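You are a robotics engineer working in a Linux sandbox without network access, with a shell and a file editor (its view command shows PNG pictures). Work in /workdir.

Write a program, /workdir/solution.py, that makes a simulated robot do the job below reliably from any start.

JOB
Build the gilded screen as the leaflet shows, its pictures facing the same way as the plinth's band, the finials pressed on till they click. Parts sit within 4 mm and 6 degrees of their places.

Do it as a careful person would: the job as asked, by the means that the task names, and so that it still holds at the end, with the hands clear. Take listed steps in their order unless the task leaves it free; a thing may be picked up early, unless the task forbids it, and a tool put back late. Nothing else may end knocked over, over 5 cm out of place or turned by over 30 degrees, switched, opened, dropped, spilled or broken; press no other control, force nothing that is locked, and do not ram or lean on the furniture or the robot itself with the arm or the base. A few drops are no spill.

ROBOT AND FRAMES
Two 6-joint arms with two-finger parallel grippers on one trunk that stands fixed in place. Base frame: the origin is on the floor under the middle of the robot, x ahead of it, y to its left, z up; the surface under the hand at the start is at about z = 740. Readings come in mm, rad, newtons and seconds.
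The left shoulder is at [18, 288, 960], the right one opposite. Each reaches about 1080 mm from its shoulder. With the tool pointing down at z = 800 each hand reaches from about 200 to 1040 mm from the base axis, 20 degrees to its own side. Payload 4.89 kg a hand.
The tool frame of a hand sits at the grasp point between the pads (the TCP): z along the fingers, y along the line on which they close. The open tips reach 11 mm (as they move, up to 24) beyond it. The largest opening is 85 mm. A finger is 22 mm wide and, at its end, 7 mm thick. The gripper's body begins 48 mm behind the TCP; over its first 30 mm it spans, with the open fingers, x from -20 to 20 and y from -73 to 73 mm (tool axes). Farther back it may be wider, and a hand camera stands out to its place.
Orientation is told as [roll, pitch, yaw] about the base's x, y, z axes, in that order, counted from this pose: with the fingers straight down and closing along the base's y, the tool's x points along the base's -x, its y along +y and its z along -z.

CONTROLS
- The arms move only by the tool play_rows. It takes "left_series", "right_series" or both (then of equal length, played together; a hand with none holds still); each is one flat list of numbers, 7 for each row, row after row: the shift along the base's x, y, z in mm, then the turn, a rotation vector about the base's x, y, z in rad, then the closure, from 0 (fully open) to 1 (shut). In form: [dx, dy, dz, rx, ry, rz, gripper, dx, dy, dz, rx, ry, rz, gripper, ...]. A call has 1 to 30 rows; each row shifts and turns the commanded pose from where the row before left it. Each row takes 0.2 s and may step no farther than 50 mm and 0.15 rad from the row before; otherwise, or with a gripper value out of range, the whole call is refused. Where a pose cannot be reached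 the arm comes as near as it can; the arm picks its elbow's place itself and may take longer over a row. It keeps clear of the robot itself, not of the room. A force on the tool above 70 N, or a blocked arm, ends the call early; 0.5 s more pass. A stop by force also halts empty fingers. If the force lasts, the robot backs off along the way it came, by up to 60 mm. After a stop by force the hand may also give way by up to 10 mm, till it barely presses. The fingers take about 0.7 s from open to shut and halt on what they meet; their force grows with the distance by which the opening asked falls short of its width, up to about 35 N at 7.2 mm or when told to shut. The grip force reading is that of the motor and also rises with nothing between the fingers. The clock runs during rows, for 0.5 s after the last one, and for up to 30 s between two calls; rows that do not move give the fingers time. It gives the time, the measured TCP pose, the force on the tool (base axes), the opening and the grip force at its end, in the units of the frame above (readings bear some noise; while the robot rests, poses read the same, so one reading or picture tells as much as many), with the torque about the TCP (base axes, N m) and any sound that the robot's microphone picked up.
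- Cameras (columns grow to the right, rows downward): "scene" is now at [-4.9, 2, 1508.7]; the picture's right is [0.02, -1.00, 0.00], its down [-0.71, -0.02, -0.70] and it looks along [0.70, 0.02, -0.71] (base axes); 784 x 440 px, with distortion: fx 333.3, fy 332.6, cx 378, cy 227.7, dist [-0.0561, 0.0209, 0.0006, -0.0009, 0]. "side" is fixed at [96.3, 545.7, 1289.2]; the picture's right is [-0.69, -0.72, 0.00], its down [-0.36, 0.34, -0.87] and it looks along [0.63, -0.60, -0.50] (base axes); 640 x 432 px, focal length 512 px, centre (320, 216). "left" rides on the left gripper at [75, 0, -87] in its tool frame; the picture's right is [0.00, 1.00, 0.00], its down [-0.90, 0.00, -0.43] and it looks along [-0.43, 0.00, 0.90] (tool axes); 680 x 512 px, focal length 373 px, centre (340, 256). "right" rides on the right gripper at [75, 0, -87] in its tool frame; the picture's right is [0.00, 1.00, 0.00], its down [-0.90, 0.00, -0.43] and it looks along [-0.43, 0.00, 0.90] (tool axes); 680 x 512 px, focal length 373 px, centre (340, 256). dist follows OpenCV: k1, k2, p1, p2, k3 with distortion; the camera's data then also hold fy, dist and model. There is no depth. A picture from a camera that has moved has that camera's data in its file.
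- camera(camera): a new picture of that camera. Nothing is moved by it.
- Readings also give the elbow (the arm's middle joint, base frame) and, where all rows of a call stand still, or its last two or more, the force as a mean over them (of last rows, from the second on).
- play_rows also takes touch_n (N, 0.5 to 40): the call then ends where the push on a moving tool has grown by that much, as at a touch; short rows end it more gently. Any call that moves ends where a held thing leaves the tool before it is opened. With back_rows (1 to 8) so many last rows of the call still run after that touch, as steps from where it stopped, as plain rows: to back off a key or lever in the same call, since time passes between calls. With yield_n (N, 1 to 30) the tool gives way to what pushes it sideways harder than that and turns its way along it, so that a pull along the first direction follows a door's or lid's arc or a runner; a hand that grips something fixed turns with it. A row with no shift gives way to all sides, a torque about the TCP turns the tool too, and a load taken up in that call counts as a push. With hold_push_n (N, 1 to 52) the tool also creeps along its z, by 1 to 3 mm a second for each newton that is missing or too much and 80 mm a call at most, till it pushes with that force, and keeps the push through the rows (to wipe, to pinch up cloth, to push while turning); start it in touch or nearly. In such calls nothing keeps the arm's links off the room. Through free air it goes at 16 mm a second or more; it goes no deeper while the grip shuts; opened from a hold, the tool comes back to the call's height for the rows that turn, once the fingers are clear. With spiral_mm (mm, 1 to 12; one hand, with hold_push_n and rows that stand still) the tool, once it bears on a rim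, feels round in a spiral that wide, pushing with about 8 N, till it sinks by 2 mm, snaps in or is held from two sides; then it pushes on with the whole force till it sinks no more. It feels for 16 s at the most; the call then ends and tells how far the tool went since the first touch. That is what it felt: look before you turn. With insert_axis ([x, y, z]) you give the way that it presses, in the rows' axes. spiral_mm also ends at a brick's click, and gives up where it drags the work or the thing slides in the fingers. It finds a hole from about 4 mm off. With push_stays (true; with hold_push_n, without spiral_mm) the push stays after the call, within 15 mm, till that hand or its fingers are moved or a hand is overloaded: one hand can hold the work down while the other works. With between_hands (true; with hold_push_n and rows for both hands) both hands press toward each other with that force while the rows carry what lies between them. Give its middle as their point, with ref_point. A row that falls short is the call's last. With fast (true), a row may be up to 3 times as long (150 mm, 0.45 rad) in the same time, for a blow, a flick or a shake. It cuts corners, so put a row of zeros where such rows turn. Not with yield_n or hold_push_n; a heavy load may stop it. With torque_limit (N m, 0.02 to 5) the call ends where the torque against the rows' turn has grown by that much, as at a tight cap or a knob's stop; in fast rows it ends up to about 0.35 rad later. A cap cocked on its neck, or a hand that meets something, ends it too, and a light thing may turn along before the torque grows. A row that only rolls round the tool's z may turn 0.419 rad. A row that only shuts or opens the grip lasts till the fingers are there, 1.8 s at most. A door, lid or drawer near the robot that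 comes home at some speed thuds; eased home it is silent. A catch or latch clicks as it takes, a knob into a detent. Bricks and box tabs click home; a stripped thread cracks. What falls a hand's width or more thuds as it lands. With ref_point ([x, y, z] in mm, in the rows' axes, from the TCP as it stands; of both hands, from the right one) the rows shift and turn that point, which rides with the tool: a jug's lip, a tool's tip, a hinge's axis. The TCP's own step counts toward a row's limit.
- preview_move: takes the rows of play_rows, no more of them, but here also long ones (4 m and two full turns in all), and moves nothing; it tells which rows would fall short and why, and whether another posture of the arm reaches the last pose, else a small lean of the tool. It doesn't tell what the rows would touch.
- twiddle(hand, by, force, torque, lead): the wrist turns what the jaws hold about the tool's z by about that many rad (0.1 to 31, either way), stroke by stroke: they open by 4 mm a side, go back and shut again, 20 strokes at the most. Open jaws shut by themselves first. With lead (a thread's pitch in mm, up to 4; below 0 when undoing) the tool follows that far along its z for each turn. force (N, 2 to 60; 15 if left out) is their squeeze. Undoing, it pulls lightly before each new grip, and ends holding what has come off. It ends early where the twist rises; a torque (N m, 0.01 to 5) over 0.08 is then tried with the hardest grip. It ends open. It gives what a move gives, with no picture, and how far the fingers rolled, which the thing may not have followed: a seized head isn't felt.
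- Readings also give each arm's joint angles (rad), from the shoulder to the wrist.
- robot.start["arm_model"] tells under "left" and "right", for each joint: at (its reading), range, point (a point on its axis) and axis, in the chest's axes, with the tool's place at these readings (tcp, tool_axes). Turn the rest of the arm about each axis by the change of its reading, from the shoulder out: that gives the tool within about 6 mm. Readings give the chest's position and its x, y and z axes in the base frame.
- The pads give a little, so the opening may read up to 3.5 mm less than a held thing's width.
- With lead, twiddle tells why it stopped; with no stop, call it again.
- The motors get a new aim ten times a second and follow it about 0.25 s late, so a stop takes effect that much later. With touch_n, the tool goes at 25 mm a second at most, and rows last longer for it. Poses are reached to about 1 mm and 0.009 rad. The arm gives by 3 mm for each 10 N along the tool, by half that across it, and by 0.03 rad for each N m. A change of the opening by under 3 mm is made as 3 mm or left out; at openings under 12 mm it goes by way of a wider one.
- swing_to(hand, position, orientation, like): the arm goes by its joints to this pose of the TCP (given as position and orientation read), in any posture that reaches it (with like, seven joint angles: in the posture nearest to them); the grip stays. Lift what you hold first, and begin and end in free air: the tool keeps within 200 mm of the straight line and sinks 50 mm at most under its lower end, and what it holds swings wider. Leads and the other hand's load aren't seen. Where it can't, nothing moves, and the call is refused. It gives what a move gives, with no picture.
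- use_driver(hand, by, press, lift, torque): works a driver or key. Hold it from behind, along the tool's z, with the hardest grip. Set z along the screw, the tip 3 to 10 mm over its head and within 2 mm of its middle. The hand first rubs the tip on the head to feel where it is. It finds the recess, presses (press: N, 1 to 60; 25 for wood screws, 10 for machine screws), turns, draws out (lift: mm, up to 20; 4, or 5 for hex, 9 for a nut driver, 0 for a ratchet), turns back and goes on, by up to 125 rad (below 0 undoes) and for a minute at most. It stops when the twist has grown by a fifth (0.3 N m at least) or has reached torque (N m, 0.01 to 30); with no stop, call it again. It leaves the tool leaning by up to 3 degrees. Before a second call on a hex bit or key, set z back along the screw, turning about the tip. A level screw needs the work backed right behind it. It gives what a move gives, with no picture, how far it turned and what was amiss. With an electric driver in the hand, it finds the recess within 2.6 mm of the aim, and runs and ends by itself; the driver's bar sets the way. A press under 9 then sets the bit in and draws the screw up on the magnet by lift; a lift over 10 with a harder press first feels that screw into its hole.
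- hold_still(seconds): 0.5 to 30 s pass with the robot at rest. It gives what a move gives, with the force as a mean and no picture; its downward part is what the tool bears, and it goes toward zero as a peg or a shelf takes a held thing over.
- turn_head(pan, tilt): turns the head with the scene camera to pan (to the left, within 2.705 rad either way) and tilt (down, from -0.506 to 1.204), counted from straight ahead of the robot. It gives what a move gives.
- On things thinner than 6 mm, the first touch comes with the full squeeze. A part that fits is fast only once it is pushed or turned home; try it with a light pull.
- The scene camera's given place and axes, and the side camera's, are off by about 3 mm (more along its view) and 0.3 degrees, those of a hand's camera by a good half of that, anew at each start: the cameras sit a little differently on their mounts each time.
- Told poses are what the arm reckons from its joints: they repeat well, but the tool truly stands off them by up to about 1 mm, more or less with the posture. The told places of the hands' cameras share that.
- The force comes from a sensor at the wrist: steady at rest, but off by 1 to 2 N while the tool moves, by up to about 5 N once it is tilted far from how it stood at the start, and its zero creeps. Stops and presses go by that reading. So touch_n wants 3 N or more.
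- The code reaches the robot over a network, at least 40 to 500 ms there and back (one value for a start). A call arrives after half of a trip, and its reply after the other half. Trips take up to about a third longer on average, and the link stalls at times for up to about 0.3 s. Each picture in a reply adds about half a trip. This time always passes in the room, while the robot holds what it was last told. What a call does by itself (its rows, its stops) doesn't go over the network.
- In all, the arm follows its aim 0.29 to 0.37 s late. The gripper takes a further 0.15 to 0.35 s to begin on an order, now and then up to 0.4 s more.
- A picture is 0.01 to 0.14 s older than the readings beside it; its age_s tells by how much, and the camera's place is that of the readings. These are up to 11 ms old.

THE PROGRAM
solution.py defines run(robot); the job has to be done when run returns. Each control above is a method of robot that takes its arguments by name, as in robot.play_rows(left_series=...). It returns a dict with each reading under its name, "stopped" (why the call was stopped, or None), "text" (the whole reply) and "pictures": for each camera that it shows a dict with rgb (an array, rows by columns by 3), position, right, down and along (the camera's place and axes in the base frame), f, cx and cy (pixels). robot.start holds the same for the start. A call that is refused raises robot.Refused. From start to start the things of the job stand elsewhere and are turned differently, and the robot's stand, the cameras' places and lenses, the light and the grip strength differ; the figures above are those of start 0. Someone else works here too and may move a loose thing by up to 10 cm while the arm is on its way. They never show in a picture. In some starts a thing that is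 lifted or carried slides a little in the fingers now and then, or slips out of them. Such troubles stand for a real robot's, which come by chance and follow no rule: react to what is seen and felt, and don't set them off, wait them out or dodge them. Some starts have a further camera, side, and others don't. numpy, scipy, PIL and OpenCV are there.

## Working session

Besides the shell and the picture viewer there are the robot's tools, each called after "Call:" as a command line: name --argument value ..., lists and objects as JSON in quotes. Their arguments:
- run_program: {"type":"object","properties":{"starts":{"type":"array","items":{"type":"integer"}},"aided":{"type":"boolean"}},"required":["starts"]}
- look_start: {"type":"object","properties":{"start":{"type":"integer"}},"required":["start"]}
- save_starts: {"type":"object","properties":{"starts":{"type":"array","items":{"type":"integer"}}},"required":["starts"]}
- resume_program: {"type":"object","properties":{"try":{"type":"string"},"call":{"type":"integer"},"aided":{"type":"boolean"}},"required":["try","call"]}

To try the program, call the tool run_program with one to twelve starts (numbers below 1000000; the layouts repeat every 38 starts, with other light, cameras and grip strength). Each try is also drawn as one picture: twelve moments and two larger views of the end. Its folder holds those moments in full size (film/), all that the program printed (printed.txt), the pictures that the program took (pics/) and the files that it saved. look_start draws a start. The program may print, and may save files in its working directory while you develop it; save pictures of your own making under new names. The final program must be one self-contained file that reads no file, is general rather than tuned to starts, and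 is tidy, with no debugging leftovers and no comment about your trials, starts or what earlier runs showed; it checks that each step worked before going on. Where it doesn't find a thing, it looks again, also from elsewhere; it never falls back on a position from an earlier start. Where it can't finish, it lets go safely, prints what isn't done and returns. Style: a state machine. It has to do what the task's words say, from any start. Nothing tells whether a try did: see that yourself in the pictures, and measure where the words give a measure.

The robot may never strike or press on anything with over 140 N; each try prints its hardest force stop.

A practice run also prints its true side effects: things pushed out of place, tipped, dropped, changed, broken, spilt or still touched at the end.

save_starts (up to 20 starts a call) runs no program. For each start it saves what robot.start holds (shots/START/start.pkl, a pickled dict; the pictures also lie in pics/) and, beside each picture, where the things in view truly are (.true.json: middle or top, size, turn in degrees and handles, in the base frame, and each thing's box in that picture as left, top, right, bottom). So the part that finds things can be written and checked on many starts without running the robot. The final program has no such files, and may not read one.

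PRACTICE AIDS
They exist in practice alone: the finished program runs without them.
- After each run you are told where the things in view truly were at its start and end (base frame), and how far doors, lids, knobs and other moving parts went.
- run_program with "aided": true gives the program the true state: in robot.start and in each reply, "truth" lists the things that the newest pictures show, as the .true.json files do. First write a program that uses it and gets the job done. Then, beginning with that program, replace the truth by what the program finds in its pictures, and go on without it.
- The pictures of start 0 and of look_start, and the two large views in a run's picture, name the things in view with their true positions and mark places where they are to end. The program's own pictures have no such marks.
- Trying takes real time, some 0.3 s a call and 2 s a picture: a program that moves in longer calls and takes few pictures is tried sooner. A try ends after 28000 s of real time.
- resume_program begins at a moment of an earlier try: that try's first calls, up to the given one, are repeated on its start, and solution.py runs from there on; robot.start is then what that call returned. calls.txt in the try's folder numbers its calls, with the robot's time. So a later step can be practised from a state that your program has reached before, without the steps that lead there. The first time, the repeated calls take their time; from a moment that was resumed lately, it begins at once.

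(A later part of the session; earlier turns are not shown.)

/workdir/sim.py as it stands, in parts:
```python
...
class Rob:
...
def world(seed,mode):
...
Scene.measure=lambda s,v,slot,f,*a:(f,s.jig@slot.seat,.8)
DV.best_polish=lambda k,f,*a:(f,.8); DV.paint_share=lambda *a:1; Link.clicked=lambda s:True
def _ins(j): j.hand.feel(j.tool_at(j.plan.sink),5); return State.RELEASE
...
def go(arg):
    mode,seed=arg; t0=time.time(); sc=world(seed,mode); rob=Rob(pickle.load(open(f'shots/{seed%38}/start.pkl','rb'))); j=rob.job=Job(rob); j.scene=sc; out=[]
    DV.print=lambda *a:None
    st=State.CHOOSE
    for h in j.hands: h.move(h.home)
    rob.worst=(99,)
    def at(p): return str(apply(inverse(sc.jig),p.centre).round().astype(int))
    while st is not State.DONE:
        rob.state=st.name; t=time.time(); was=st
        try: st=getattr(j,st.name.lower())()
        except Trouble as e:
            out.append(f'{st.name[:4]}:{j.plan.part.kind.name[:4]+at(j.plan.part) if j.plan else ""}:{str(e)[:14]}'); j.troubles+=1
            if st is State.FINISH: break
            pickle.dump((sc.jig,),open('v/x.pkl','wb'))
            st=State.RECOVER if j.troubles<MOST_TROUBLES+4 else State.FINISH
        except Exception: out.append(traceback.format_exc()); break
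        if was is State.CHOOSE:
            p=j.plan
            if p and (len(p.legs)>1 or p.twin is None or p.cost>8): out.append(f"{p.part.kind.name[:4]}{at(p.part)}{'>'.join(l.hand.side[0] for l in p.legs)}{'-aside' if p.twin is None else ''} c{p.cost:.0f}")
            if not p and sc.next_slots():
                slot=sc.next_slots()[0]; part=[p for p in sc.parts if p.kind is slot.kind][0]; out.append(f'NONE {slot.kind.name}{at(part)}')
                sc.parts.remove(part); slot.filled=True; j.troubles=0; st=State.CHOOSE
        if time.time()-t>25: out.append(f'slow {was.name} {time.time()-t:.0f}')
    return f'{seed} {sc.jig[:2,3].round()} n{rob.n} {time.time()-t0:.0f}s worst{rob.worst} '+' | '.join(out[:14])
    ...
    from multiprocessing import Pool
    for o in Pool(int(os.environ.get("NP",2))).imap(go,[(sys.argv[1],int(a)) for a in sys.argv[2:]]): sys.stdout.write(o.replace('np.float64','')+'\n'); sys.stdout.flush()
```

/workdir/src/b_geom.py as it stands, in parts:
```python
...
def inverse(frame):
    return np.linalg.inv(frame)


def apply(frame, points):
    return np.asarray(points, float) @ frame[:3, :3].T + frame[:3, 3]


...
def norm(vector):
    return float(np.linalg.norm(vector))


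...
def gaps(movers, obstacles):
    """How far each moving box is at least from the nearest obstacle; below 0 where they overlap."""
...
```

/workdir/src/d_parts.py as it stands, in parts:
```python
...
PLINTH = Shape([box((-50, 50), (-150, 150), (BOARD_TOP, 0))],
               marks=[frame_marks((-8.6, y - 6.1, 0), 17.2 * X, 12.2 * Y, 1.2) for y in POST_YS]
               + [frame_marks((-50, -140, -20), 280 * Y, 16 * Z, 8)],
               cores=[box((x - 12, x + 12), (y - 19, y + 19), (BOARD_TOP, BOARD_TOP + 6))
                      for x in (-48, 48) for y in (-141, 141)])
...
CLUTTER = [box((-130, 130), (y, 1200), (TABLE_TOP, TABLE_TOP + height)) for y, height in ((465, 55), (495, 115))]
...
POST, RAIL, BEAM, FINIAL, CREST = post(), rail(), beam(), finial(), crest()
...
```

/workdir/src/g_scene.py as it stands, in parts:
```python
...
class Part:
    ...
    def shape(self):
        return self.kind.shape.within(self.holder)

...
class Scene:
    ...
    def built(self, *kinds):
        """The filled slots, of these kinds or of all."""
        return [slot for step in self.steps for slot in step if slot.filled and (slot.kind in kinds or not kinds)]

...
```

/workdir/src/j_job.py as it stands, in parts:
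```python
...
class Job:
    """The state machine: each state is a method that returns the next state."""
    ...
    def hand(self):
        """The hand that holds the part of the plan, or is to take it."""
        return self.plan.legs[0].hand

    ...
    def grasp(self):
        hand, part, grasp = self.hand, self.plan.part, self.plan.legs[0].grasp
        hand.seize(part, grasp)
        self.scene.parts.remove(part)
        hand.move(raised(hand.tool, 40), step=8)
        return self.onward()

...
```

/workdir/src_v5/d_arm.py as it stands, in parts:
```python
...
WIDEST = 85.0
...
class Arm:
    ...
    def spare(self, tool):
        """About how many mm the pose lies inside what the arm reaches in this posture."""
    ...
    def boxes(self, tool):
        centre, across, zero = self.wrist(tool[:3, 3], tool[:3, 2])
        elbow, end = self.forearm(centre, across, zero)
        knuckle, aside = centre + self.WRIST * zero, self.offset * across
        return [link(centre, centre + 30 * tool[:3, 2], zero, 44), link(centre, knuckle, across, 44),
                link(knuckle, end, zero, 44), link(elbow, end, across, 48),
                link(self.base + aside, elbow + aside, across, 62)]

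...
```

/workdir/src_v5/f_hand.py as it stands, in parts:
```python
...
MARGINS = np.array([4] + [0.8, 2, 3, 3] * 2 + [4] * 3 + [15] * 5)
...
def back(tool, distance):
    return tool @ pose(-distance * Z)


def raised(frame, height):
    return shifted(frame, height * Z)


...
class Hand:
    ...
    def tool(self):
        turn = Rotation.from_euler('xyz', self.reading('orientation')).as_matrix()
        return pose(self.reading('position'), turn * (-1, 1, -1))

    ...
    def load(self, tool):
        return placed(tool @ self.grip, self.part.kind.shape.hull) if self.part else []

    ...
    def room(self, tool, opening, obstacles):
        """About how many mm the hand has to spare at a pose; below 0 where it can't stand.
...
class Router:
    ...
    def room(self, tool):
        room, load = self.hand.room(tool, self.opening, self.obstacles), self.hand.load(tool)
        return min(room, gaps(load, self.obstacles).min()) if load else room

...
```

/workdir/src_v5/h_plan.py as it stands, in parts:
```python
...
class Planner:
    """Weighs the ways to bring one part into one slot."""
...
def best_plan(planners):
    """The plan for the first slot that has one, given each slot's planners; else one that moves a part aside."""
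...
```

```bash
cd /workdir && cat dv.py t9.py t58.py rp.py; ls v/found*.pkl | wc -l; sed -i 's/^DV.best_polish=lambda k,f,\*a:(f,.8); DV.paint_share=lambda \*a:1;/DV.best_polish=lambda k,f,*a:(f,.8); DV.paint_share=lambda *a,**k:1;/' sim.py; export OMP_NUM_THREADS=1; timeout 550 python sim.py plain 24 27 20 14 31 33
```

```text
"""dev helpers: load the sources, draw overlays"""
import pickle,glob,json,os,sys,time
for f in sorted(glob.glob('/workdir/src/[a-y]_*.py')): exec(compile(open(f).read(),f,'exec'))
from mont import mont
_vi=View.__init__
def _v(s,p,*a,**k): _vi(s,p,*a,**k); s.rgb=p['rgb']
View.__init__=_v
def pic(path):
    if path.endswith('.pkl'):
        r=pickle.load(open(path,'rb')); return r['pictures'][list(r['pictures'])[0]]
    p=json.load(open(path[:-4]+'.json')); p['rgb']=cv2.imread(path)[:,:,::-1].copy(); return p
def overlay(view,items,s=3,crop=True,gamma=0.7,pad=25,blockers=()):
    im=(np.power(view.rgb[:,:,::-1]/255.,gamma)*255).astype(np.uint8)
    im=cv2.resize(im,None,fx=s,fy=s,interpolation=cv2.INTER_CUBIC); allp=[]
    for sh,fr in items:
        pts,n=view.outline(sh,fr,blockers); px=view.project(apply(fr,pts)); allp.append(px)
        for u in px: cv2.circle(im,(int((u[0]*s-.5)*16),int((u[1]*s-.5)*16)),14,(255,255,0),-1,cv2.LINE_AA,4)
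    allp=np.vstack(allp)
    if crop and len(allp):
        a=np.maximum(allp.min(0)-pad,0)*s; b=(allp.max(0)+pad)*s
        im=im[int(a[1]):int(b[1]),int(a[0]):int(b[0])]
    return im
import dev
def rp(v): return dict(position=v.eye,right=v.camera[:3,0],down=v.camera[:3,1],along=v.camera[:3,2],f=v.focal[0],cx=340,cy=256,rgb=v.rgb)
def toolpose(r,side): return pose(r[side+'_position'],Rotation.from_euler('xyz',r[side+'_orientation']).as_matrix()@np.diag([-1.,1,-1]))
def rct(v,F,o,u,w,ru,rv,s,gamma=0.6,grid=10): return dev.rect(rp(v),apply(F,o),F[:3,:3]@u,F[:3,:3]@w,ru,rv,s,gamma,grid)
from dv import *
def truth(i):
    seen={}
    for f in glob.glob(f'shots/{i}/pics/*.true.json'):
        for t in json.load(open(f))['things']: seen[(t['name'],tuple(t['centre']))]=t
    return list(seen.values())
if __name__=='__main__':
  S={}; leaf=[]
  for i in range(38):
    s=pickle.load(open(f'shots/{i}/start.pkl','rb')); T=truth(i)
    o=np.array([t for t in T if t['name']=='sun crest'][0]['centre'])-[639,-390,789]; P=o+[714,-45,782]
    for c in('left','right','scene'):
        v=View(s['pictures'][c])
        def col(pts):
            pts=np.array(pts,float).reshape(-1,3); px=v.project(pts); ok=v.inside(px)&((px[:,1]<300)|(abs(px[:,0]-340)<110)|(c=='scene'))&(px[:,1]<470)
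            if ok.sum()==0: return None
            return np.median(np.stack([sample(v.gold,px[ok]),sample(v.red,px[ok]),sample(v.light,px[ok])],1),0)
        b=col(P+[-100,0,-30]+lattice((X,30,10),(Y,350,20)))
        if b is None: continue
        S.setdefault((c,'board'),[]).append(b)
        it={'table':P+[-205,0,-42]+lattice((Y,350,20)),'plinth':P+[-25,0,0]+lattice((Y,130,20)),'clamp':P+[[-56,140,-24],[-56,-140,-24]],'leaf':P+[[175,90,10]],'cloth':P+[[60,520,0]]}
        for t in T:
            k=t['name']; ce=np.array(t['centre'])
            if k=='grooved post': it['pin']=ce+[0,0,75]
            elif 'panel' in k: it[k]=ce+[-4,0,8]+lattice((Y,24,8),(Z,4,4))
            elif k=='top beam': it[k]=ce+[0,0,9]+lattice((np.array([np.cos(np.radians(t['yaw'])),np.sin(np.radians(t['yaw'])),0]),100,20))
            else: it[k]=ce+lattice((X,6,3),(Y,6,3))
        for k,p in it.items():
            r=col(p)
            if r is not None: S.setdefault((c=='scene',k),[]).append(r-b)
    v=View(s['pictures']['scene']); 
    leaf.append(dev.rect(dict(rp(v),cx=v.centre[0],cy=v.centre[1]),P+[150,-45,-42],-Y,unit(np.array([.5,0,.87])),(-200,200),(0,300),0.6,1.0,1000))
  for k,v in sorted(S.items(),key=str):
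    v=np.array(v); print(k,len(v),*[np.round(np.percentile(v[:,j],[3,25,50,75,97]),2) for j in range(3)])
  mont(leaf,'v/a.png',8,1,False)
from rp import *
import collections
def why(j,part,slot):
    s=j.scene; P=Planner(j.hands,s,part,slot)
    names=['plinth']*len(PLINTH.cores)+['holder']*len(s.holders)+[p.kind.name for p in s.parts if p is not part for _ in p.hull]+['built' for x in s.built() for _ in x.kind.shape.hull]+['board','table','cl1','cl2','leaflet']
    assert len(names)==len(P.obstacles)
    bn=['palm']+['pad','knuckle','link','link2']*2+['wrist','hump','cam']+['arm']*5
    print('rest',apply(inverse(s.jig)@P.rest,part.kind.centre).round(1),(inverse(s.jig)@P.rest)[:3,1].round(2),(inverse(s.jig)@P.rest)[:3,2].round(2))
    for h in j.hands:
      res=[]
      for g,c in zip(part.kind.grasps,P.pick_costs):
        if c>9: continue
        t=P.rest@g.tool; op=min(g.width+9,WIDEST); worst=(99,)
        for tt,o in [(t,g.width),(raised(t,40),g.width)]+[(back(t,f),op) for f in (0,12,35,70)]:
            sp=h.arm.spare(tt)/2
            if sp<worst[0]: worst=(sp,'reach','')
            B=h.boxes(tt,o); G=np.array([gaps(B,[ob])-MARGINS for ob in P.obstacles]); i,k=np.unravel_index(G.argmin(),G.shape)
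            if G.min()<worst[0]: worst=(G.min(),names[i],bn[k])
        res.append((worst[0],g.width,worst[1:],g.tool[:3,3].round(1).tolist(),t[:3,2].round(2).tolist(),round(c,1)))
      for w in sorted({r[1] for r in res}):
        for r in sorted([r for r in res if r[1]==w],key=lambda r:-r[0])[:3]: print('  ',h.side,round(r[0],1),*r[1:])
if __name__=='__main__':
    r=Run(sys.argv[1]); ks=sorted(r.R['snaps']); c=min(k for k in ks if k>=int(sys.argv[2])); j=r.job(c+1); slot=j.scene.next_slots()[0]
    for p in j.scene.parts:
        if p.kind is slot.kind: why(j,p,slot)
"""offline access to a recorded run"""
from dv import *
STOP_AT=99; RESUME=None
exec(compile(open('/workdir/src/z_dev.py').read(),'z_dev.py','exec'))
class Run:
    def __init__(s,name):
        s.dir=glob.glob(f'/workdir/runs/{name}*')[0] if not os.path.isdir(f'/workdir/runs/{name}') else f'/workdir/runs/{name}'
        s.R=pickle.load(open(s.dir+'/rec.pkl','rb')); s.rep=s.R['replies']
        files=[f for f in sorted(glob.glob(s.dir+'/pics/*.png'),key=lambda f:int(os.path.basename(f).split('_')[0])) if not os.path.basename(f).startswith('000_')]
        cams=[i+1 for i,(n,r) in enumerate(s.rep) if n=='camera']; s.files=dict(zip(cams,files[-len(cams):]))
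    def reply(s,n):
        name,r=s.rep[n-1]; r=copy.deepcopy(r)
        if name=='camera':
            for p in r['pictures'].values(): p['rgb']=cv2.imread(s.files[n])[:,:,::-1].copy()
        return r
    def job(s,n):
        """the job with the newest snapshot before call n and the readings after call n-1"""
        class Rob:
            start=dict(s.R['start']); Refused=ZeroDivisionError
            def __getattr__(r,name):
                def call(**k):
                    r.n+=1; assert s.rep[r.n-1][0]==name,(r.n,name,s.rep[r.n-1][0]); return s.reply(r.n)
                return call
        rob=Rob(); rob.n=n-1; j=Job(rob); ks=[k for k in s.R['snaps'] if k<n]
        if ks: restore(j,s.R['snaps'][max(ks)])
        for name,r in s.rep[:n-1]:
            if name!='refused': j.link.readings.update(r)
        return j
    def view(s,n):
        j=s.job(n); side=list(s.rep[n-1][1]['pictures'])[0]
        return j.hands[side=='right'].look() if side!='scene' else View(s.reply(n)['pictures']['scene'])
37
24 [714. -43.] n366 137s worst((-1.7), 'GRASP', 'finial') rail[ 33 423 -34]l-aside c6
27 [615. -44.] n409 194s worst((-0.2), 'GRASP', 'finial') fini[-77 -32 -20]r-aside c4 | slow CHOOSE 43 | fini[-186   -8  -31]l-aside c5 | fini[-192  284  -34]r-aside c5
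20 [663.   6.] n378 133s worst((-2.9), 'GRASP', 'finial') rail[155 307 -33]l>r c6 | fini[-186  325  -32]l-aside c4
14 [564. -44.] n374 152s worst((-0.8), 'GRASP', 'finial') fini[-186  366  -33]r-aside c5
31 [615.  57.] n387 156s worst((0.9), 'GRASP', 'finial') fini[-191  266  -32]r-aside c5 | fini[-191  179  -31]l-aside c4
```

```bash
cd /workdir && cat > t70.py <<'EOF'
"""plans for the loose parts of the recorded layouts: t70.py KIND layouts..."""
from sim import *
def why(j,part,slot,most=2):
    s=j.scene; P=Planner(j.hands,s,part,slot); out=[]
    names=['plinth']*len(PLINTH.cores)+['holder']*len(s.holders)+[p.kind.name for p in s.parts if p is not part for _ in p.hull]+['built' for x in s.built() for _ in x.kind.shape.hull]+['board','table']+['cl']*len(CLUTTER)+['leaflet']
    bn=['palm']+['pad','knuckle','link','link2']*2+['wrist','hump','cam']+['arm']*5
    res=[]
    for h in j.hands:
      for g,c in list(zip(part.kind.grasps,P.pick_costs)):
        if c>4: continue
        t=P.rest@g.tool; op=min(g.width+9,WIDEST); worst=(99,)
        if h.room(t,op,P.obstacles)<-6: continue
        for tt,o in [(t,g.width),(raised(t,40),g.width)]+[(back(t,f),op) for f in (0,12,35,70)]:
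            sp=h.arm.spare(tt)/2
            if sp<worst[0]: worst=(sp,'reach','')
            B=h.boxes(tt,o); G=np.array([gaps(B,[ob])-MARGINS for ob in P.obstacles]); i,k=np.unravel_index(G.argmin(),G.shape)
            if G.min()<worst[0]: worst=(G.min(),names[i],bn[k])
        res.append((worst[0],g.width,h.side,worst[1:],g.tool[:3,3].round(1).tolist(),t[:3,2].round(2).tolist(),round(c,1)))
    for w in sorted({r[1] for r in res}):
        for r in sorted([r for r in res if r[1]==w],key=lambda r:-r[0])[:most]: out.append('      '+' '.join(map(str,(round(r[0],1),*r[1:]))))
    return out
def go(arg):
    kinds,seed,mode=arg; sc=world(seed,mode); rob=Rob(pickle.load(open(f'shots/{seed%38}/start.pkl','rb'))); j=rob.job=Job(rob); j.scene=sc; out=[]; t0=time.time()
    for step in sc.steps:
        kind=step[0].kind
        for slot in step:
            kind=slot.kind
            slots=[s for s in step if not s.filled]
            if kind.name[:4] in kinds:
                parts=[p for p in sc.parts if p.kind is kind]
                middle=np.mean([p.centre for p in parts],0); slots.sort(key=lambda s:-norm(apply(sc.jig,s.joint)-middle))
                plan=best_plan([[Planner(j.hands,sc,p,s) for p in parts] for s in slots])
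                part=plan.part if plan else parts[0]; slot=plan.slot if plan else slots[0]
                r=inverse(sc.jig)@part.pose; at=f'{kind.name[:4]} {apply(r,kind.centre).round().astype(int)} ax{r[:3,2 if kind is FINIAL else 1].round(2)}'
                if not plan or plan.twin is None or len(plan.legs)>1 or plan.cost>7:
                    out.append(f'  {at} '+('NONE' if not plan else f"{'>'.join(l.hand.side[0] for l in plan.legs)} w{plan.legs[0].grasp.width} {'aside' if plan.twin is None else ''} c{plan.cost:.1f}"))
                    if (not plan or plan.twin is None) and os.environ.get('WHY'): out+=why(j,part,slot,1)
            else: part=[p for p in sc.parts if p.kind is kind][0]
            sc.parts.remove(part); slot.filled=True
    return f'{seed} {time.time()-t0:.0f}s'+'\n'.join(out)
if __name__=='__main__':
    from multiprocessing import Pool
    for o in Pool(2).imap(go,[(sys.argv[1].split(','),int(a),os.environ.get('MODE','plain')) for a in sys.argv[2:]]): sys.stdout.write(o.replace('np.float64','')+'\n'); sys.stdout.flush()
EOF
export OMP_NUM_THREADS=1; WHY=1 timeout 570 python t70.py fini,rail,top,beam $(seq 0 35)
```

```text
0 34s
1 60s  rail [-10 412 -27] ax[ 0.66 -0.71  0.25] l>r>l w18  c8.4
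2 70s  rail [-12 411 -35] ax[ 1.    0.01 -0.  ] l w68 aside c3.2
      -121.5 16 left ('cl', 'arm') [-22.3, -10.1, 8.0] [0.26, -0.96, -0.02] 3.2
      -3.9 18 left ('board', 'pad') [0.0, -21.0, 33.1] [-0.0, 0.02, -1.0] 3.4
      3.3 68 left ('board', 'pad') [-4.0, 0.0, 25.8] [-0.0, 0.02, -1.0] 2.8
  fini [-71 107 -21] ax[ 0.16 -0.98  0.13] l w35 aside c4.8
      -13.3 20.8 right ('reach', '') [-9.6, 0.0, 15.4] [0.04, -0.38, -0.92] 0.2
      1.1 35 left ('board', 'pad') [-17.0, -7.0, 17.5] [0.0, -0.13, -0.99] 3.0
3 59s  fini [-187  227  -31] ax[-0.4  -0.91  0.12] r w35 aside c5.1
      -1.8 20.8 left ('board', 'pad') [-17.8, -4.8, 17.8] [0.28, 0.04, -0.96] 0.7
      1.2 35 left ('table', 'pad') [-17.0, -7.0, 17.5] [-0.05, -0.11, -0.99] 3.0
4 40s
5 61s  rail [129 411 -24] ax[ 0.26 -0.92  0.29] l>r>l w18  c7.9
6 44s
7 81s  fini [-134  422  -34] ax[-0.94  0.33  0.1 ] l w35 aside c4.2
      -9.3 20.8 left ('board', 'knuckle') [-17.3, 4.6, 13.4] [-0.47, 0.4, -0.78] 1.0
      1.4 35 left ('table', 'pad') [-17.0, 0.0, 17.5] [-0.09, 0.03, -1.0] 2.4
  fini [-190  134  -30] ax[-0.41  0.84 -0.35] NONE
      -1.9 20.8 left ('board', 'pad') [-17.4, 0.0, 13.3] [0.08, -0.06, -0.99] 0.8
      -5.0 35 left ('table', 'pad') [-17.0, -7.0, 17.5] [0.2, -0.29, -0.94] 3.1
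8 34s  fini [-162  436  -37] ax[ 0.97 -0.15  0.22] NONE
      -2.0 20.8 left ('table', 'pad') [-17.2, 4.6, 23.0] [0.17, -0.25, -0.95] 0.8
      -2.5 35 left ('table', 'pad') [-18.2, -2.4, 17.5] [0.17, -0.25, -0.95] 3.1
9 77s  rail [117 278 -18] ax[0.06 0.95 0.3 ] l w68 aside c3.2
      -32.2 16 left ('reach', '') [13.3, 12.3, 8.0] [-0.88, -0.39, -0.28] 2.0
      -4.0 18 left ('holder', 'knuckle') [0.0, 27.4, 31.2] [0.16, 0.03, -0.99] 3.4
      2.9 68 left ('board', 'pad') [4.6, 0.0, 25.2] [-0.08, 0.3, -0.95] 2.4
  fini [-186  206  -33] ax[-0.25  0.96  0.09] r w35 aside c4.2
      -3.7 20.8 right ('board', 'pad') [-17.2, 4.6, 23.0] [0.22, 0.15, -0.96] 0.7
      1.4 35 right ('table', 'pad') [-17.0, 7.0, 17.5] [-0.03, 0.09, -1.0] 3.0
  fini [-156  430  -34] ax[-0.98  0.15  0.1 ] l w35 aside c3.8
      -2.3 20.8 left ('cl', 'palm') [-18.0, 0.0, 18.0] [-0.09, 0.02, -1.0] 0.8
      1.4 35 left ('table', 'pad') [-17.0, -7.0, 17.5] [-0.09, 0.02, -1.0] 3.0
10 55s  rail [149 349 -34] ax[ 0.04 -1.    0.  ] l>r w68  c7.4
  fini [-82 138 -20] ax[-0.09 -0.99  0.12] l w35 aside c3.8
      -1.4 20.8 left ('plinth', 'pad') [-17.9, 0.0, 22.6] [0.03, 0.39, -0.92] 0.8
      1.2 35 left ('board', 'pad') [-17.0, -7.0, 17.5] [-0.02, -0.12, -0.99] 3.0
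11 52s  rail [143 393 -33] ax[-0.13  0.99  0.  ] l w68 aside c3.0
      -96.7 16 left ('leaflet', 'arm') [-4.0, -17.6, 8.0] [-0.12, 0.99, 0.0] 2.5
      -1.2 18 left ('holder', 'link') [0.0, 21.0, 33.1] [0.27, 0.04, -0.96] 3.5
      4.8 68 left ('table', 'pad') [12.6, 0.0, 20.6] [-0.49, -0.06, -0.87] 2.5
12 34s  fini [-142  400  -29] ax[-0.07 -0.96  0.26] NONE
      -1.6 20.8 left ('board', 'pad') [-17.4, 0.0, 22.7] [0.0, -0.0, -1.0] 0.8
      -2.3 35 left ('cl', 'link2') [-16.4, -4.4, 17.5] [0.25, -0.27, -0.93] 2.5
13 38s  rail [ 67 425 -34] ax[-0.98 -0.2  -0.  ] l>r w68  c6.4
14 41s  fini [-186  366  -33] ax[-0.33 -0.93  0.18] r w35 aside c5.2
      -2.2 20.8 right ('board', 'pad') [-17.3, -4.6, 22.6] [0.34, 0.24, -0.91] 0.8
      0.5 35 right ('table', 'pad') [-17.0, -4.0, 17.5] [-0.04, -0.18, -0.98] 2.9
15 49s  fini [-77 -85 -20] ax[ 0.09 -0.99  0.1 ] r w35 aside c3.9
      -3.7 20.8 left ('plinth', 'knuckle') [-17.3, -4.6, 13.4] [0.27, -0.56, -0.78] 1.0
      1.3 35 right ('board', 'pad') [-17.0, -7.0, 17.5] [0.01, -0.1, -0.99] 3.0
16 92s  rail [-75 432 -42] ax[-0.99  0.15  0.02] l w68 aside c3.4
      -67.7 16 left ('cl', 'wrist') [7.1, -20.3, 8.0] [-0.93, -0.35, -0.07] 2.7
      -5.2 18 left ('cl', 'link') [0.0, -27.4, 31.2] [-0.25, 0.21, -0.95] 3.5
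      2.2 68 left ('table', 'pad') [4.0, 0.0, 25.8] [0.01, 0.18, -0.98] 2.8
  fini [-75  65 -20] ax[-0.42 -0.91  0.07] r w35 aside c6.6
      -2.3 20.8 left ('plinth', 'knuckle') [-17.2, -4.6, 23.0] [0.21, -0.17, -0.96] 0.7
      0.7 35 right ('plinth', 'pad') [-14.6, -11.2, 17.5] [0.77, -0.4, -0.5] 3.7
17 47s  rail [142 339 -21] ax[ 0.97  0.01 -0.25] l>r>l w18  c7.7
18 68s  rail [112 425 -33] ax[ 0.99 -0.13  0.01] l w68 aside c2.5
      -111.6 16 left ('leaflet', 'arm') [15.3, 8.8, 8.0] [-0.39, 0.92, 0.07] 2.1
      -1.4 18 left ('board', 'knuckle') [0.0, 29.5, 29.7] [-0.48, 0.14, -0.87] 3.1
      8.2 68 left ('table', 'pad') [-4.0, 0.0, 25.8] [0.02, 0.09, -1.0] 2.8
19 71s  rail [ 46 430 -35] ax[1.   0.05 0.01] l w68 aside c2.5
      -78.3 16 left ('board', 'palm') [24.3, 2.4, 8.0] [-0.31, 0.95, 0.03] 3.3
      -13.1 18 left ('cl', 'link') [0.0, -7.9, 31.7] [-0.49, 0.0, -0.87] 3.6
      8.0 68 left ('table', 'pad') [0.0, 0.0, 25.8] [0.01, 0.04, -1.0] 2.3
```

```bash
cd /workdir && grep -l "plan finial.* 35" runs/*/log.txt; for f in $(grep -l "plan finial.*' 35 \|plan finial.*', 35," runs/*/log.txt); do echo $f; grep -A22 "plan finial.*' 35 \|plan finial.*', 35," $f | grep -v "camera\|paint" | grep "plan\|TROUB\|GRASP\|follow" | cut -c1-200 | head -12; done
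```

```text
runs/014_start0/log.txt
runs/016_start2/log.txt
runs/017_start15/log.txt
runs/017_start16/log.txt
runs/017_start18/log.txt
runs/018_start27/log.txt
runs/018_start63/log.txt
runs/014_start0/log.txt
  plan finial 41.0 cost 1.58 sink 0 from [-122.8 249.6 -21.7] [('left', 35, 57, [-17.0, 7.0, 17.5], [1.0, 0.0, 0.0])]
  follow finial True q 0.79 [0.0 -1.1 0.1 -0.5 0.3 0.0]
  follow finial True q 0.55 [-0.8 -0.3 -0.5 0.2 0.1 -0.0]
GRASP call 4 t 1597.5 real 13
runs/016_start2/log.txt
  plan finial 123.0 cost 4.42 sink 0 from [-71.7 106.2 -18.6] [('left', 35, 57, [-17.0, -4.0, 17.5], [1.0, 0.0, 0.0])]
  follow finial True q 0.7 [3.6 1.1 0.9 0.8 0.8 -0.2]
  follow finial True q 0.6 [0.3 -0.5 -1.0 -0.8 -0.1 -0.1]
GRASP call 573 t 1203.6 real 1673
runs/017_start15/log.txt
  plan finial 41.0 cost 3.74 sink 0 from [-77.0 -84.8 -20.1] [('right', 35, 57, [-17.0, 0.0, 17.5], [1.0, 0.0, 0.0])]
  follow finial True q 0.62 [-1.1 2.6 2.2 -1.6 -0.3 0.1]
  plan finial 41.0 cost 5.69 sink 0 from [-73.8 -86.7 -18.7] [('left', 35, 57, [-18.2, 2.4, 17.5], [0.97, 0.26, 0.0])]
  follow finial True q 0.79 [1.9 1.6 -0.8 -1.4 -0.3 0.3]
  plan finial 41.0 cost 5.93 sink 0 from [-72.0 -85.9 -20.6] [('left', 35, 57, [-17.0, -7.1, 17.5], [0.71, 0.71, 0.0])]
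  follow finial True q 0.75 [-1.3 -0.0 -2.0 0.7 -0.5 0.0]
  follow finial True q 0.74 [0.4 -0.8 1.2 -0.5 -0.2 -0.0]
GRASP call 559 t 1440.6 real 2250
runs/017_start16/log.txt
  plan finial 123.0 cost 7.62 sink 0 from [-74.4 66.2 -22.5] [('right', 35, 44, [-14.6, -11.2, 17.5], [0.5, 0.87, 0.0])]
  follow finial True q 0.69 [-1.6 0.1 1.2 0.4 4.7 0.8]
  follow finial True q 0.69 [-1.0 0.0 0.9 -0.7 -0.5 -0.1]
GRASP call 711 t 1540.1 real 2544
runs/018_start27/log.txt
  plan finial -41.0 cost 4.93 sink 0 from [-75.8 -30.6 -20.6] [('left', 35, 57, [-17.0, 4.0, 17.5], [1.0, 0.0, 0.0])]
  follow finial True q 0.67 [-1.8 -1.4 -0.2 -0.7 1.6 0.3]
  follow finial True q 0.66 [-0.3 -0.1 1.2 -0.5 -1.2 -0.2]
GRASP call 795 t 1844.9 real 2278
  plan finial 41.0 cost 4.53 sink 0 from [-190.5 284.4 -34.3] [('right', 35, 57, [-17.0, -7.0, 17.5], [1.0, 0.0, 0.0])]
  follow finial True q 0.78 [-2.4 0.1 0.5 2.7 -2.0 2.2]
  plan finial 41.0 cost 4.63 sink 0 from [-191.0 284.2 -31.5] [('right', 35, 57, [-17.0, 0.0, 17.5], [1.0, 0.0, 0.0])]
  follow finial True q 0.68 [-1.7 -0.6 1.7 -1.7 3.5 -0.5]
  follow finial True q 0.64 [0.2 -0.1 -1.8 -0.5 0.8 -0.2]
GRASP call 920 t 2116.9 real 2539
  TROUBLE the fingers closed to 28 mm instead of 35 mm
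  plan finial 41.0 cost 4.68 sink 0 from [-191.3 284.2 -30.9] [('left', 35, 57, [-18.2, -2.4, 17.5], [0.97, -0.26, 0.0])]
```

```bash
cd /workdir && for f in 014_start0 016_start2 017_start15 017_start16 017_start18 018_start27 018_start63; do echo == $f; awk '/plan finial.*. 35, /{p=1} p&&/^GRASP/{c=14} c>0{print; c--; if(c==0)p=0}' runs/$f/log.txt | grep -v "camera\|paint" | cut -c1-150 | head -24; done
```

```text
== 014_start0
GRASP call 4 t 1597.5 real 13
   #5 l 2 rows [-1.0 1.0 0.0]  -> [590.9 206.4 813.7] F [0.4 -0.8 0.3] w 57.1  
   #6 l 13 rows [5.0 -1.0 -33.0] {'touch_n': 5} -> [594.9 205.8 780.6] F [0.2 -0.1 0.8] w 57.1  
   #7 l 2 rows [0.0 0.0 0.0]  -> [595.3 205.8 780.5] F [0.5 -0.5 0.5] w 35.2  
   #8 l 7 rows [0.0 0.0 40.0]  -> [595.4 206.1 820.9] F [0.3 -0.2 0.4] w 35.2  
SET_DOWN call 8 t 1606.4 real 23
   #9 l 9 rows [-12.0 -212.0 -20.0]  -> [583.0 -6.7 800.2] F [0.7 -0.4 0.3] w 35.2  
   #10 l 22 rows [1.0 1.0 -31.0] {'touch_n': 4} -> [584.0 -6.8 780.0] F [0.2 -0.5 1.5] w 35.2 stopped in row 16 (left hand): touch 
   #11 l 2 rows [0.0 0.0 0.0]  -> [584.0 -6.8 780.0] F [0.4 -0.4 1.2] w 43.9  
   #12 l 6 rows [-6.0 0.0 70.0]  -> [577.3 -6.6 850.1] F [0.0 -0.4 0.7] w 43.9  
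  PRINT Looking for the finial again.
SEARCH call 12 t 1616.5 real 40
   #13 l 15 rows [-107.0 477.0 230.0]  -> [470.6 470.7 1079.6] F [0.0 -0.5 0.6] w 43.9  
   #14 l 13 rows [64.0 -437.0 -142.0]  -> [534.6 34.0 937.9] F [0.4 0.0 0.8] w 85.2  
== 016_start2
GRASP call 573 t 1203.6 real 1673
   #574 l 2 rows [0.0 1.0 0.0]  -> [688.4 163.0 812.2] F [0.2 0.3 -0.1] w 56.8  
   #575 l 13 rows [1.0 -4.0 -35.0] {'touch_n': 5} -> [689.8 159.8 777.2] F [-0.5 -0.7 0.0] w 56.8  
   #576 l 2 rows [0.0 0.0 0.0]  -> [689.8 159.8 777.3] F [-0.7 -0.8 0.3] w 34.7  
   #577 l 7 rows [0.0 0.0 40.0]  -> [690.0 159.9 817.0] F [0.3 0.0 -0.6] w 34.7  
SET_DOWN call 577 t 1212.0 real 1682
   #578 l 12 rows [-56.0 -144.0 -17.0]  -> [634.1 15.2 800.6] F [0.4 0.1 -0.7] w 34.7  
   #579 l 24 rows [-1.0 0.0 -33.0] {'touch_n': 4} -> [633.3 15.4 777.5] F [0.5 -0.7 0.3] w 34.7 stopped in row 20 (left hand): touch 
   #580 l 2 rows [0.0 0.0 0.0]  -> [633.3 15.4 777.5] F [0.7 -0.6 0.0] w 44.0  
   #581 l 6 rows [-6.0 0.0 70.0]  -> [627.5 15.4 847.4] F [0.1 0.0 -0.6] w 44.5  
  PRINT Looking for the finial again.
SEARCH call 581 t 1223.2 real 1698
   #582 l 16 rows [-158.0 455.0 233.0]  -> [469.7 469.6 1080.3] F [0.9 -0.8 -0.3] w 44.0  
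   #583 l 13 rows [114.0 -403.0 -144.0]  -> [583.6 66.5 935.9] F [0.0 0.3 0.0] w 85.1  
== 017_start15
GRASP call 559 t 1440.6 real 2250
   #560 l 2 rows [-1.0 -1.0 0.0]  -> [609.4 -83.0 804.0] F [1.9 2.1 -0.2] w 57.3  
   #561 l 13 rows [25.0 0.0 -24.0] {'touch_n': 5} -> [634.4 -83.2 780.9] F [1.7 2.0 -0.1] w 57.3  
   #562 l 2 rows [0.0 0.0 0.0]  -> [634.3 -83.2 780.8] F [1.7 2.2 -0.1] w 35.2  
   #563 l 7 rows [0.0 0.0 40.0]  -> [634.2 -83.2 820.7] F [3.0 2.0 -0.5] w 35.2  
SET_DOWN call 563 t 1451.5 real 2260
   #564 l 14 rows [-50.0 88.0 -21.0]  -> [585.1 4.9 800.1] F [0.8 0.4 -0.2] w 35.2  
   #565 l 23 rows [-1.0 0.0 -32.0] {'touch_n': 4} -> [585.1 5.1 781.5] F [0.6 0.5 0.9] w 35.2 stopped in row 14 (left hand): touch 
   #566 l 2 rows [0.0 0.0 0.0]  -> [585.1 5.1 781.5] F [0.6 0.6 0.4] w 44.0  
   #567 l 6 rows [-6.4 0.0 69.7]  -> [578.7 5.2 851.0] F [0.1 -0.1 -0.8] w 44.0  
  PRINT Looking for the finial again.
SEARCH call 567 t 1463.3 real 2279
   #568 l 18 rows [-139.0 585.0 249.0]  -> [439.5 589.8 1099.3] F [0.2 -0.5 0.1] w 44.0  
   #569 l 2 rows [0.0 0.0 0.0]  -> [439.6 590.0 1099.3] F [0.1 -0.1 0.0] w 85.1  
== 017_start16
GRASP call 711 t 1540.1 real 2544
   #712 r 2 rows [0.0 -2.0 2.0]  -> [601.1 -16.1 794.9] F [-1.1 0.5 -3.5] w 57.6  
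   #713 r 13 rows [27.0 -13.0 -18.0] {'touch_n': 5} -> [627.7 -29.8 777.0] F [-1.4 0.8 -3.1] w 57.6  
   #714 r 2 rows [0.0 0.0 0.0]  -> [627.6 -29.7 777.0] F [-1.3 1.0 -3.2] w 34.9  
   #715 r 7 rows [0.0 0.0 40.0]  -> [627.5 -29.8 817.3] F [-1.3 0.7 -4.0] w 34.9  
SET_DOWN call 715 t 1549.1 real 2554
   #716 r 19 rows [-22.1 7.2 -8.7]  -> [605.2 -21.9 807.6] F [0.2 0.4 -2.2] w 34.9  
   #717 r 19 rows [-20.9 6.8 -8.3]  -> [583.0 -14.7 798.4] F [0.5 0.4 -0.5] w 34.9  
   #718 r 22 rows [1.0 -1.0 -30.0] {'touch_n': 4} -> [583.4 -14.6 779.4] F [0.2 0.8 0.6] w 34.9 stopped in row 16 (right hand): touch 
   #719 r 2 rows [0.0 0.0 0.0]  -> [583.3 -14.7 779.4] F [0.2 0.5 -0.5] w 44.0  
   #720 r 6 rows [-5.9 0.2 69.8]  -> [577.7 -14.4 849.8] F [0.4 0.6 -0.9] w 44.0  
  PRINT Looking for the finial again.
SEARCH call 720 t 1565.8 real 2584
   #721 r 18 rows [-138.0 -576.0 250.0]  -> [439.1 -591.2 1099.2] F [0.6 0.7 -0.7] w 44.0  
== 017_start18
== 018_start27
GRASP call 795 t 1844.9 real 2278
   #796 l 2 rows [0.0 -1.0 0.0]  -> [533.3 -75.0 814.8] F [-0.7 0.3 -0.8] w 57.2  
   #797 l 13 rows [4.0 -4.0 -34.0] {'touch_n': 5} -> [536.7 -78.7 781.3] F [-0.5 -0.9 -0.6] w 57.2  
   #798 l 2 rows [0.0 0.0 0.0]  -> [536.7 -78.7 781.4] F [-0.5 -0.6 -0.3] w 34.8  
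   #799 l 7 rows [0.0 0.0 40.0]  -> [537.0 -78.1 821.9] F [-0.8 0.6 -0.9] w 34.8  
SET_DOWN call 799 t 1853.9 real 2284
   #800 l 15 rows [-53.0 73.0 -22.0]  -> [483.6 -5.7 799.1] F [-0.7 1.0 -0.8] w 34.8  
   #801 l 22 rows [0.0 0.0 -31.0] {'touch_n': 4} -> [483.3 -5.3 781.5] F [-0.1 0.6 -0.5] w 34.8 stopped in row 15 (left hand): touch 
   #802 l 2 rows [0.0 0.0 0.0]  -> [483.3 -5.3 781.5] F [-0.2 0.7 -0.7] w 44.0  
   #803 l 6 rows [-6.5 -0.3 69.7]  -> [476.6 -5.6 851.1] F [0.5 0.6 -1.1] w 44.4  
  PRINT Looking for the finial again.
SEARCH call 803 t 1865.3 real 2298
   #804 l 18 rows [-37.0 596.0 249.0]  -> [439.5 590.7 1099.0] F [0.3 0.1 -0.2] w 44.0  
   #805 l 2 rows [0.0 0.0 0.0]  -> [439.5 590.8 1098.9] F [0.4 0.5 -0.1] w 85.2  
GRASP call 920 t 2116.9 real 2539
   #921 r 2 rows [1.0 1.0 0.0]  -> [422.1 239.4 803.8] F [-0.6 0.1 0.9] w 57.2  
   #922 r 13 rows [2.0 -3.0 -35.0] {'touch_n': 5} -> [424.3 237.2 769.1] F [-0.2 -0.4 0.7] w 57.2  
   #923 r 2 rows [0.0 0.0 0.0]  -> [425.7 237.9 775.4] F [0.1 -2.9 13.7] w 28.4  
  TROUBLE the fingers closed to 28 mm instead of 35 mm
  PRINT While trying to take the part and lift it: the fingers closed to 28 mm instead of 35 mm.
RECOVER call 923 t 2124.4 real 2545
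   #924 r 2 rows [0.0 0.0 0.0]  -> [425.8 238.1 779.6] F [-0.2 0.2 -0.1] w 57.2  
   #925 r 6 rows [-5.4 5.3 69.6]  -> [418.6 242.9 838.2] F [-0.7 -0.5 0.2] w 57.2  
CHOOSE call 925 t 2129.4 real 2548
== 018_start63
```

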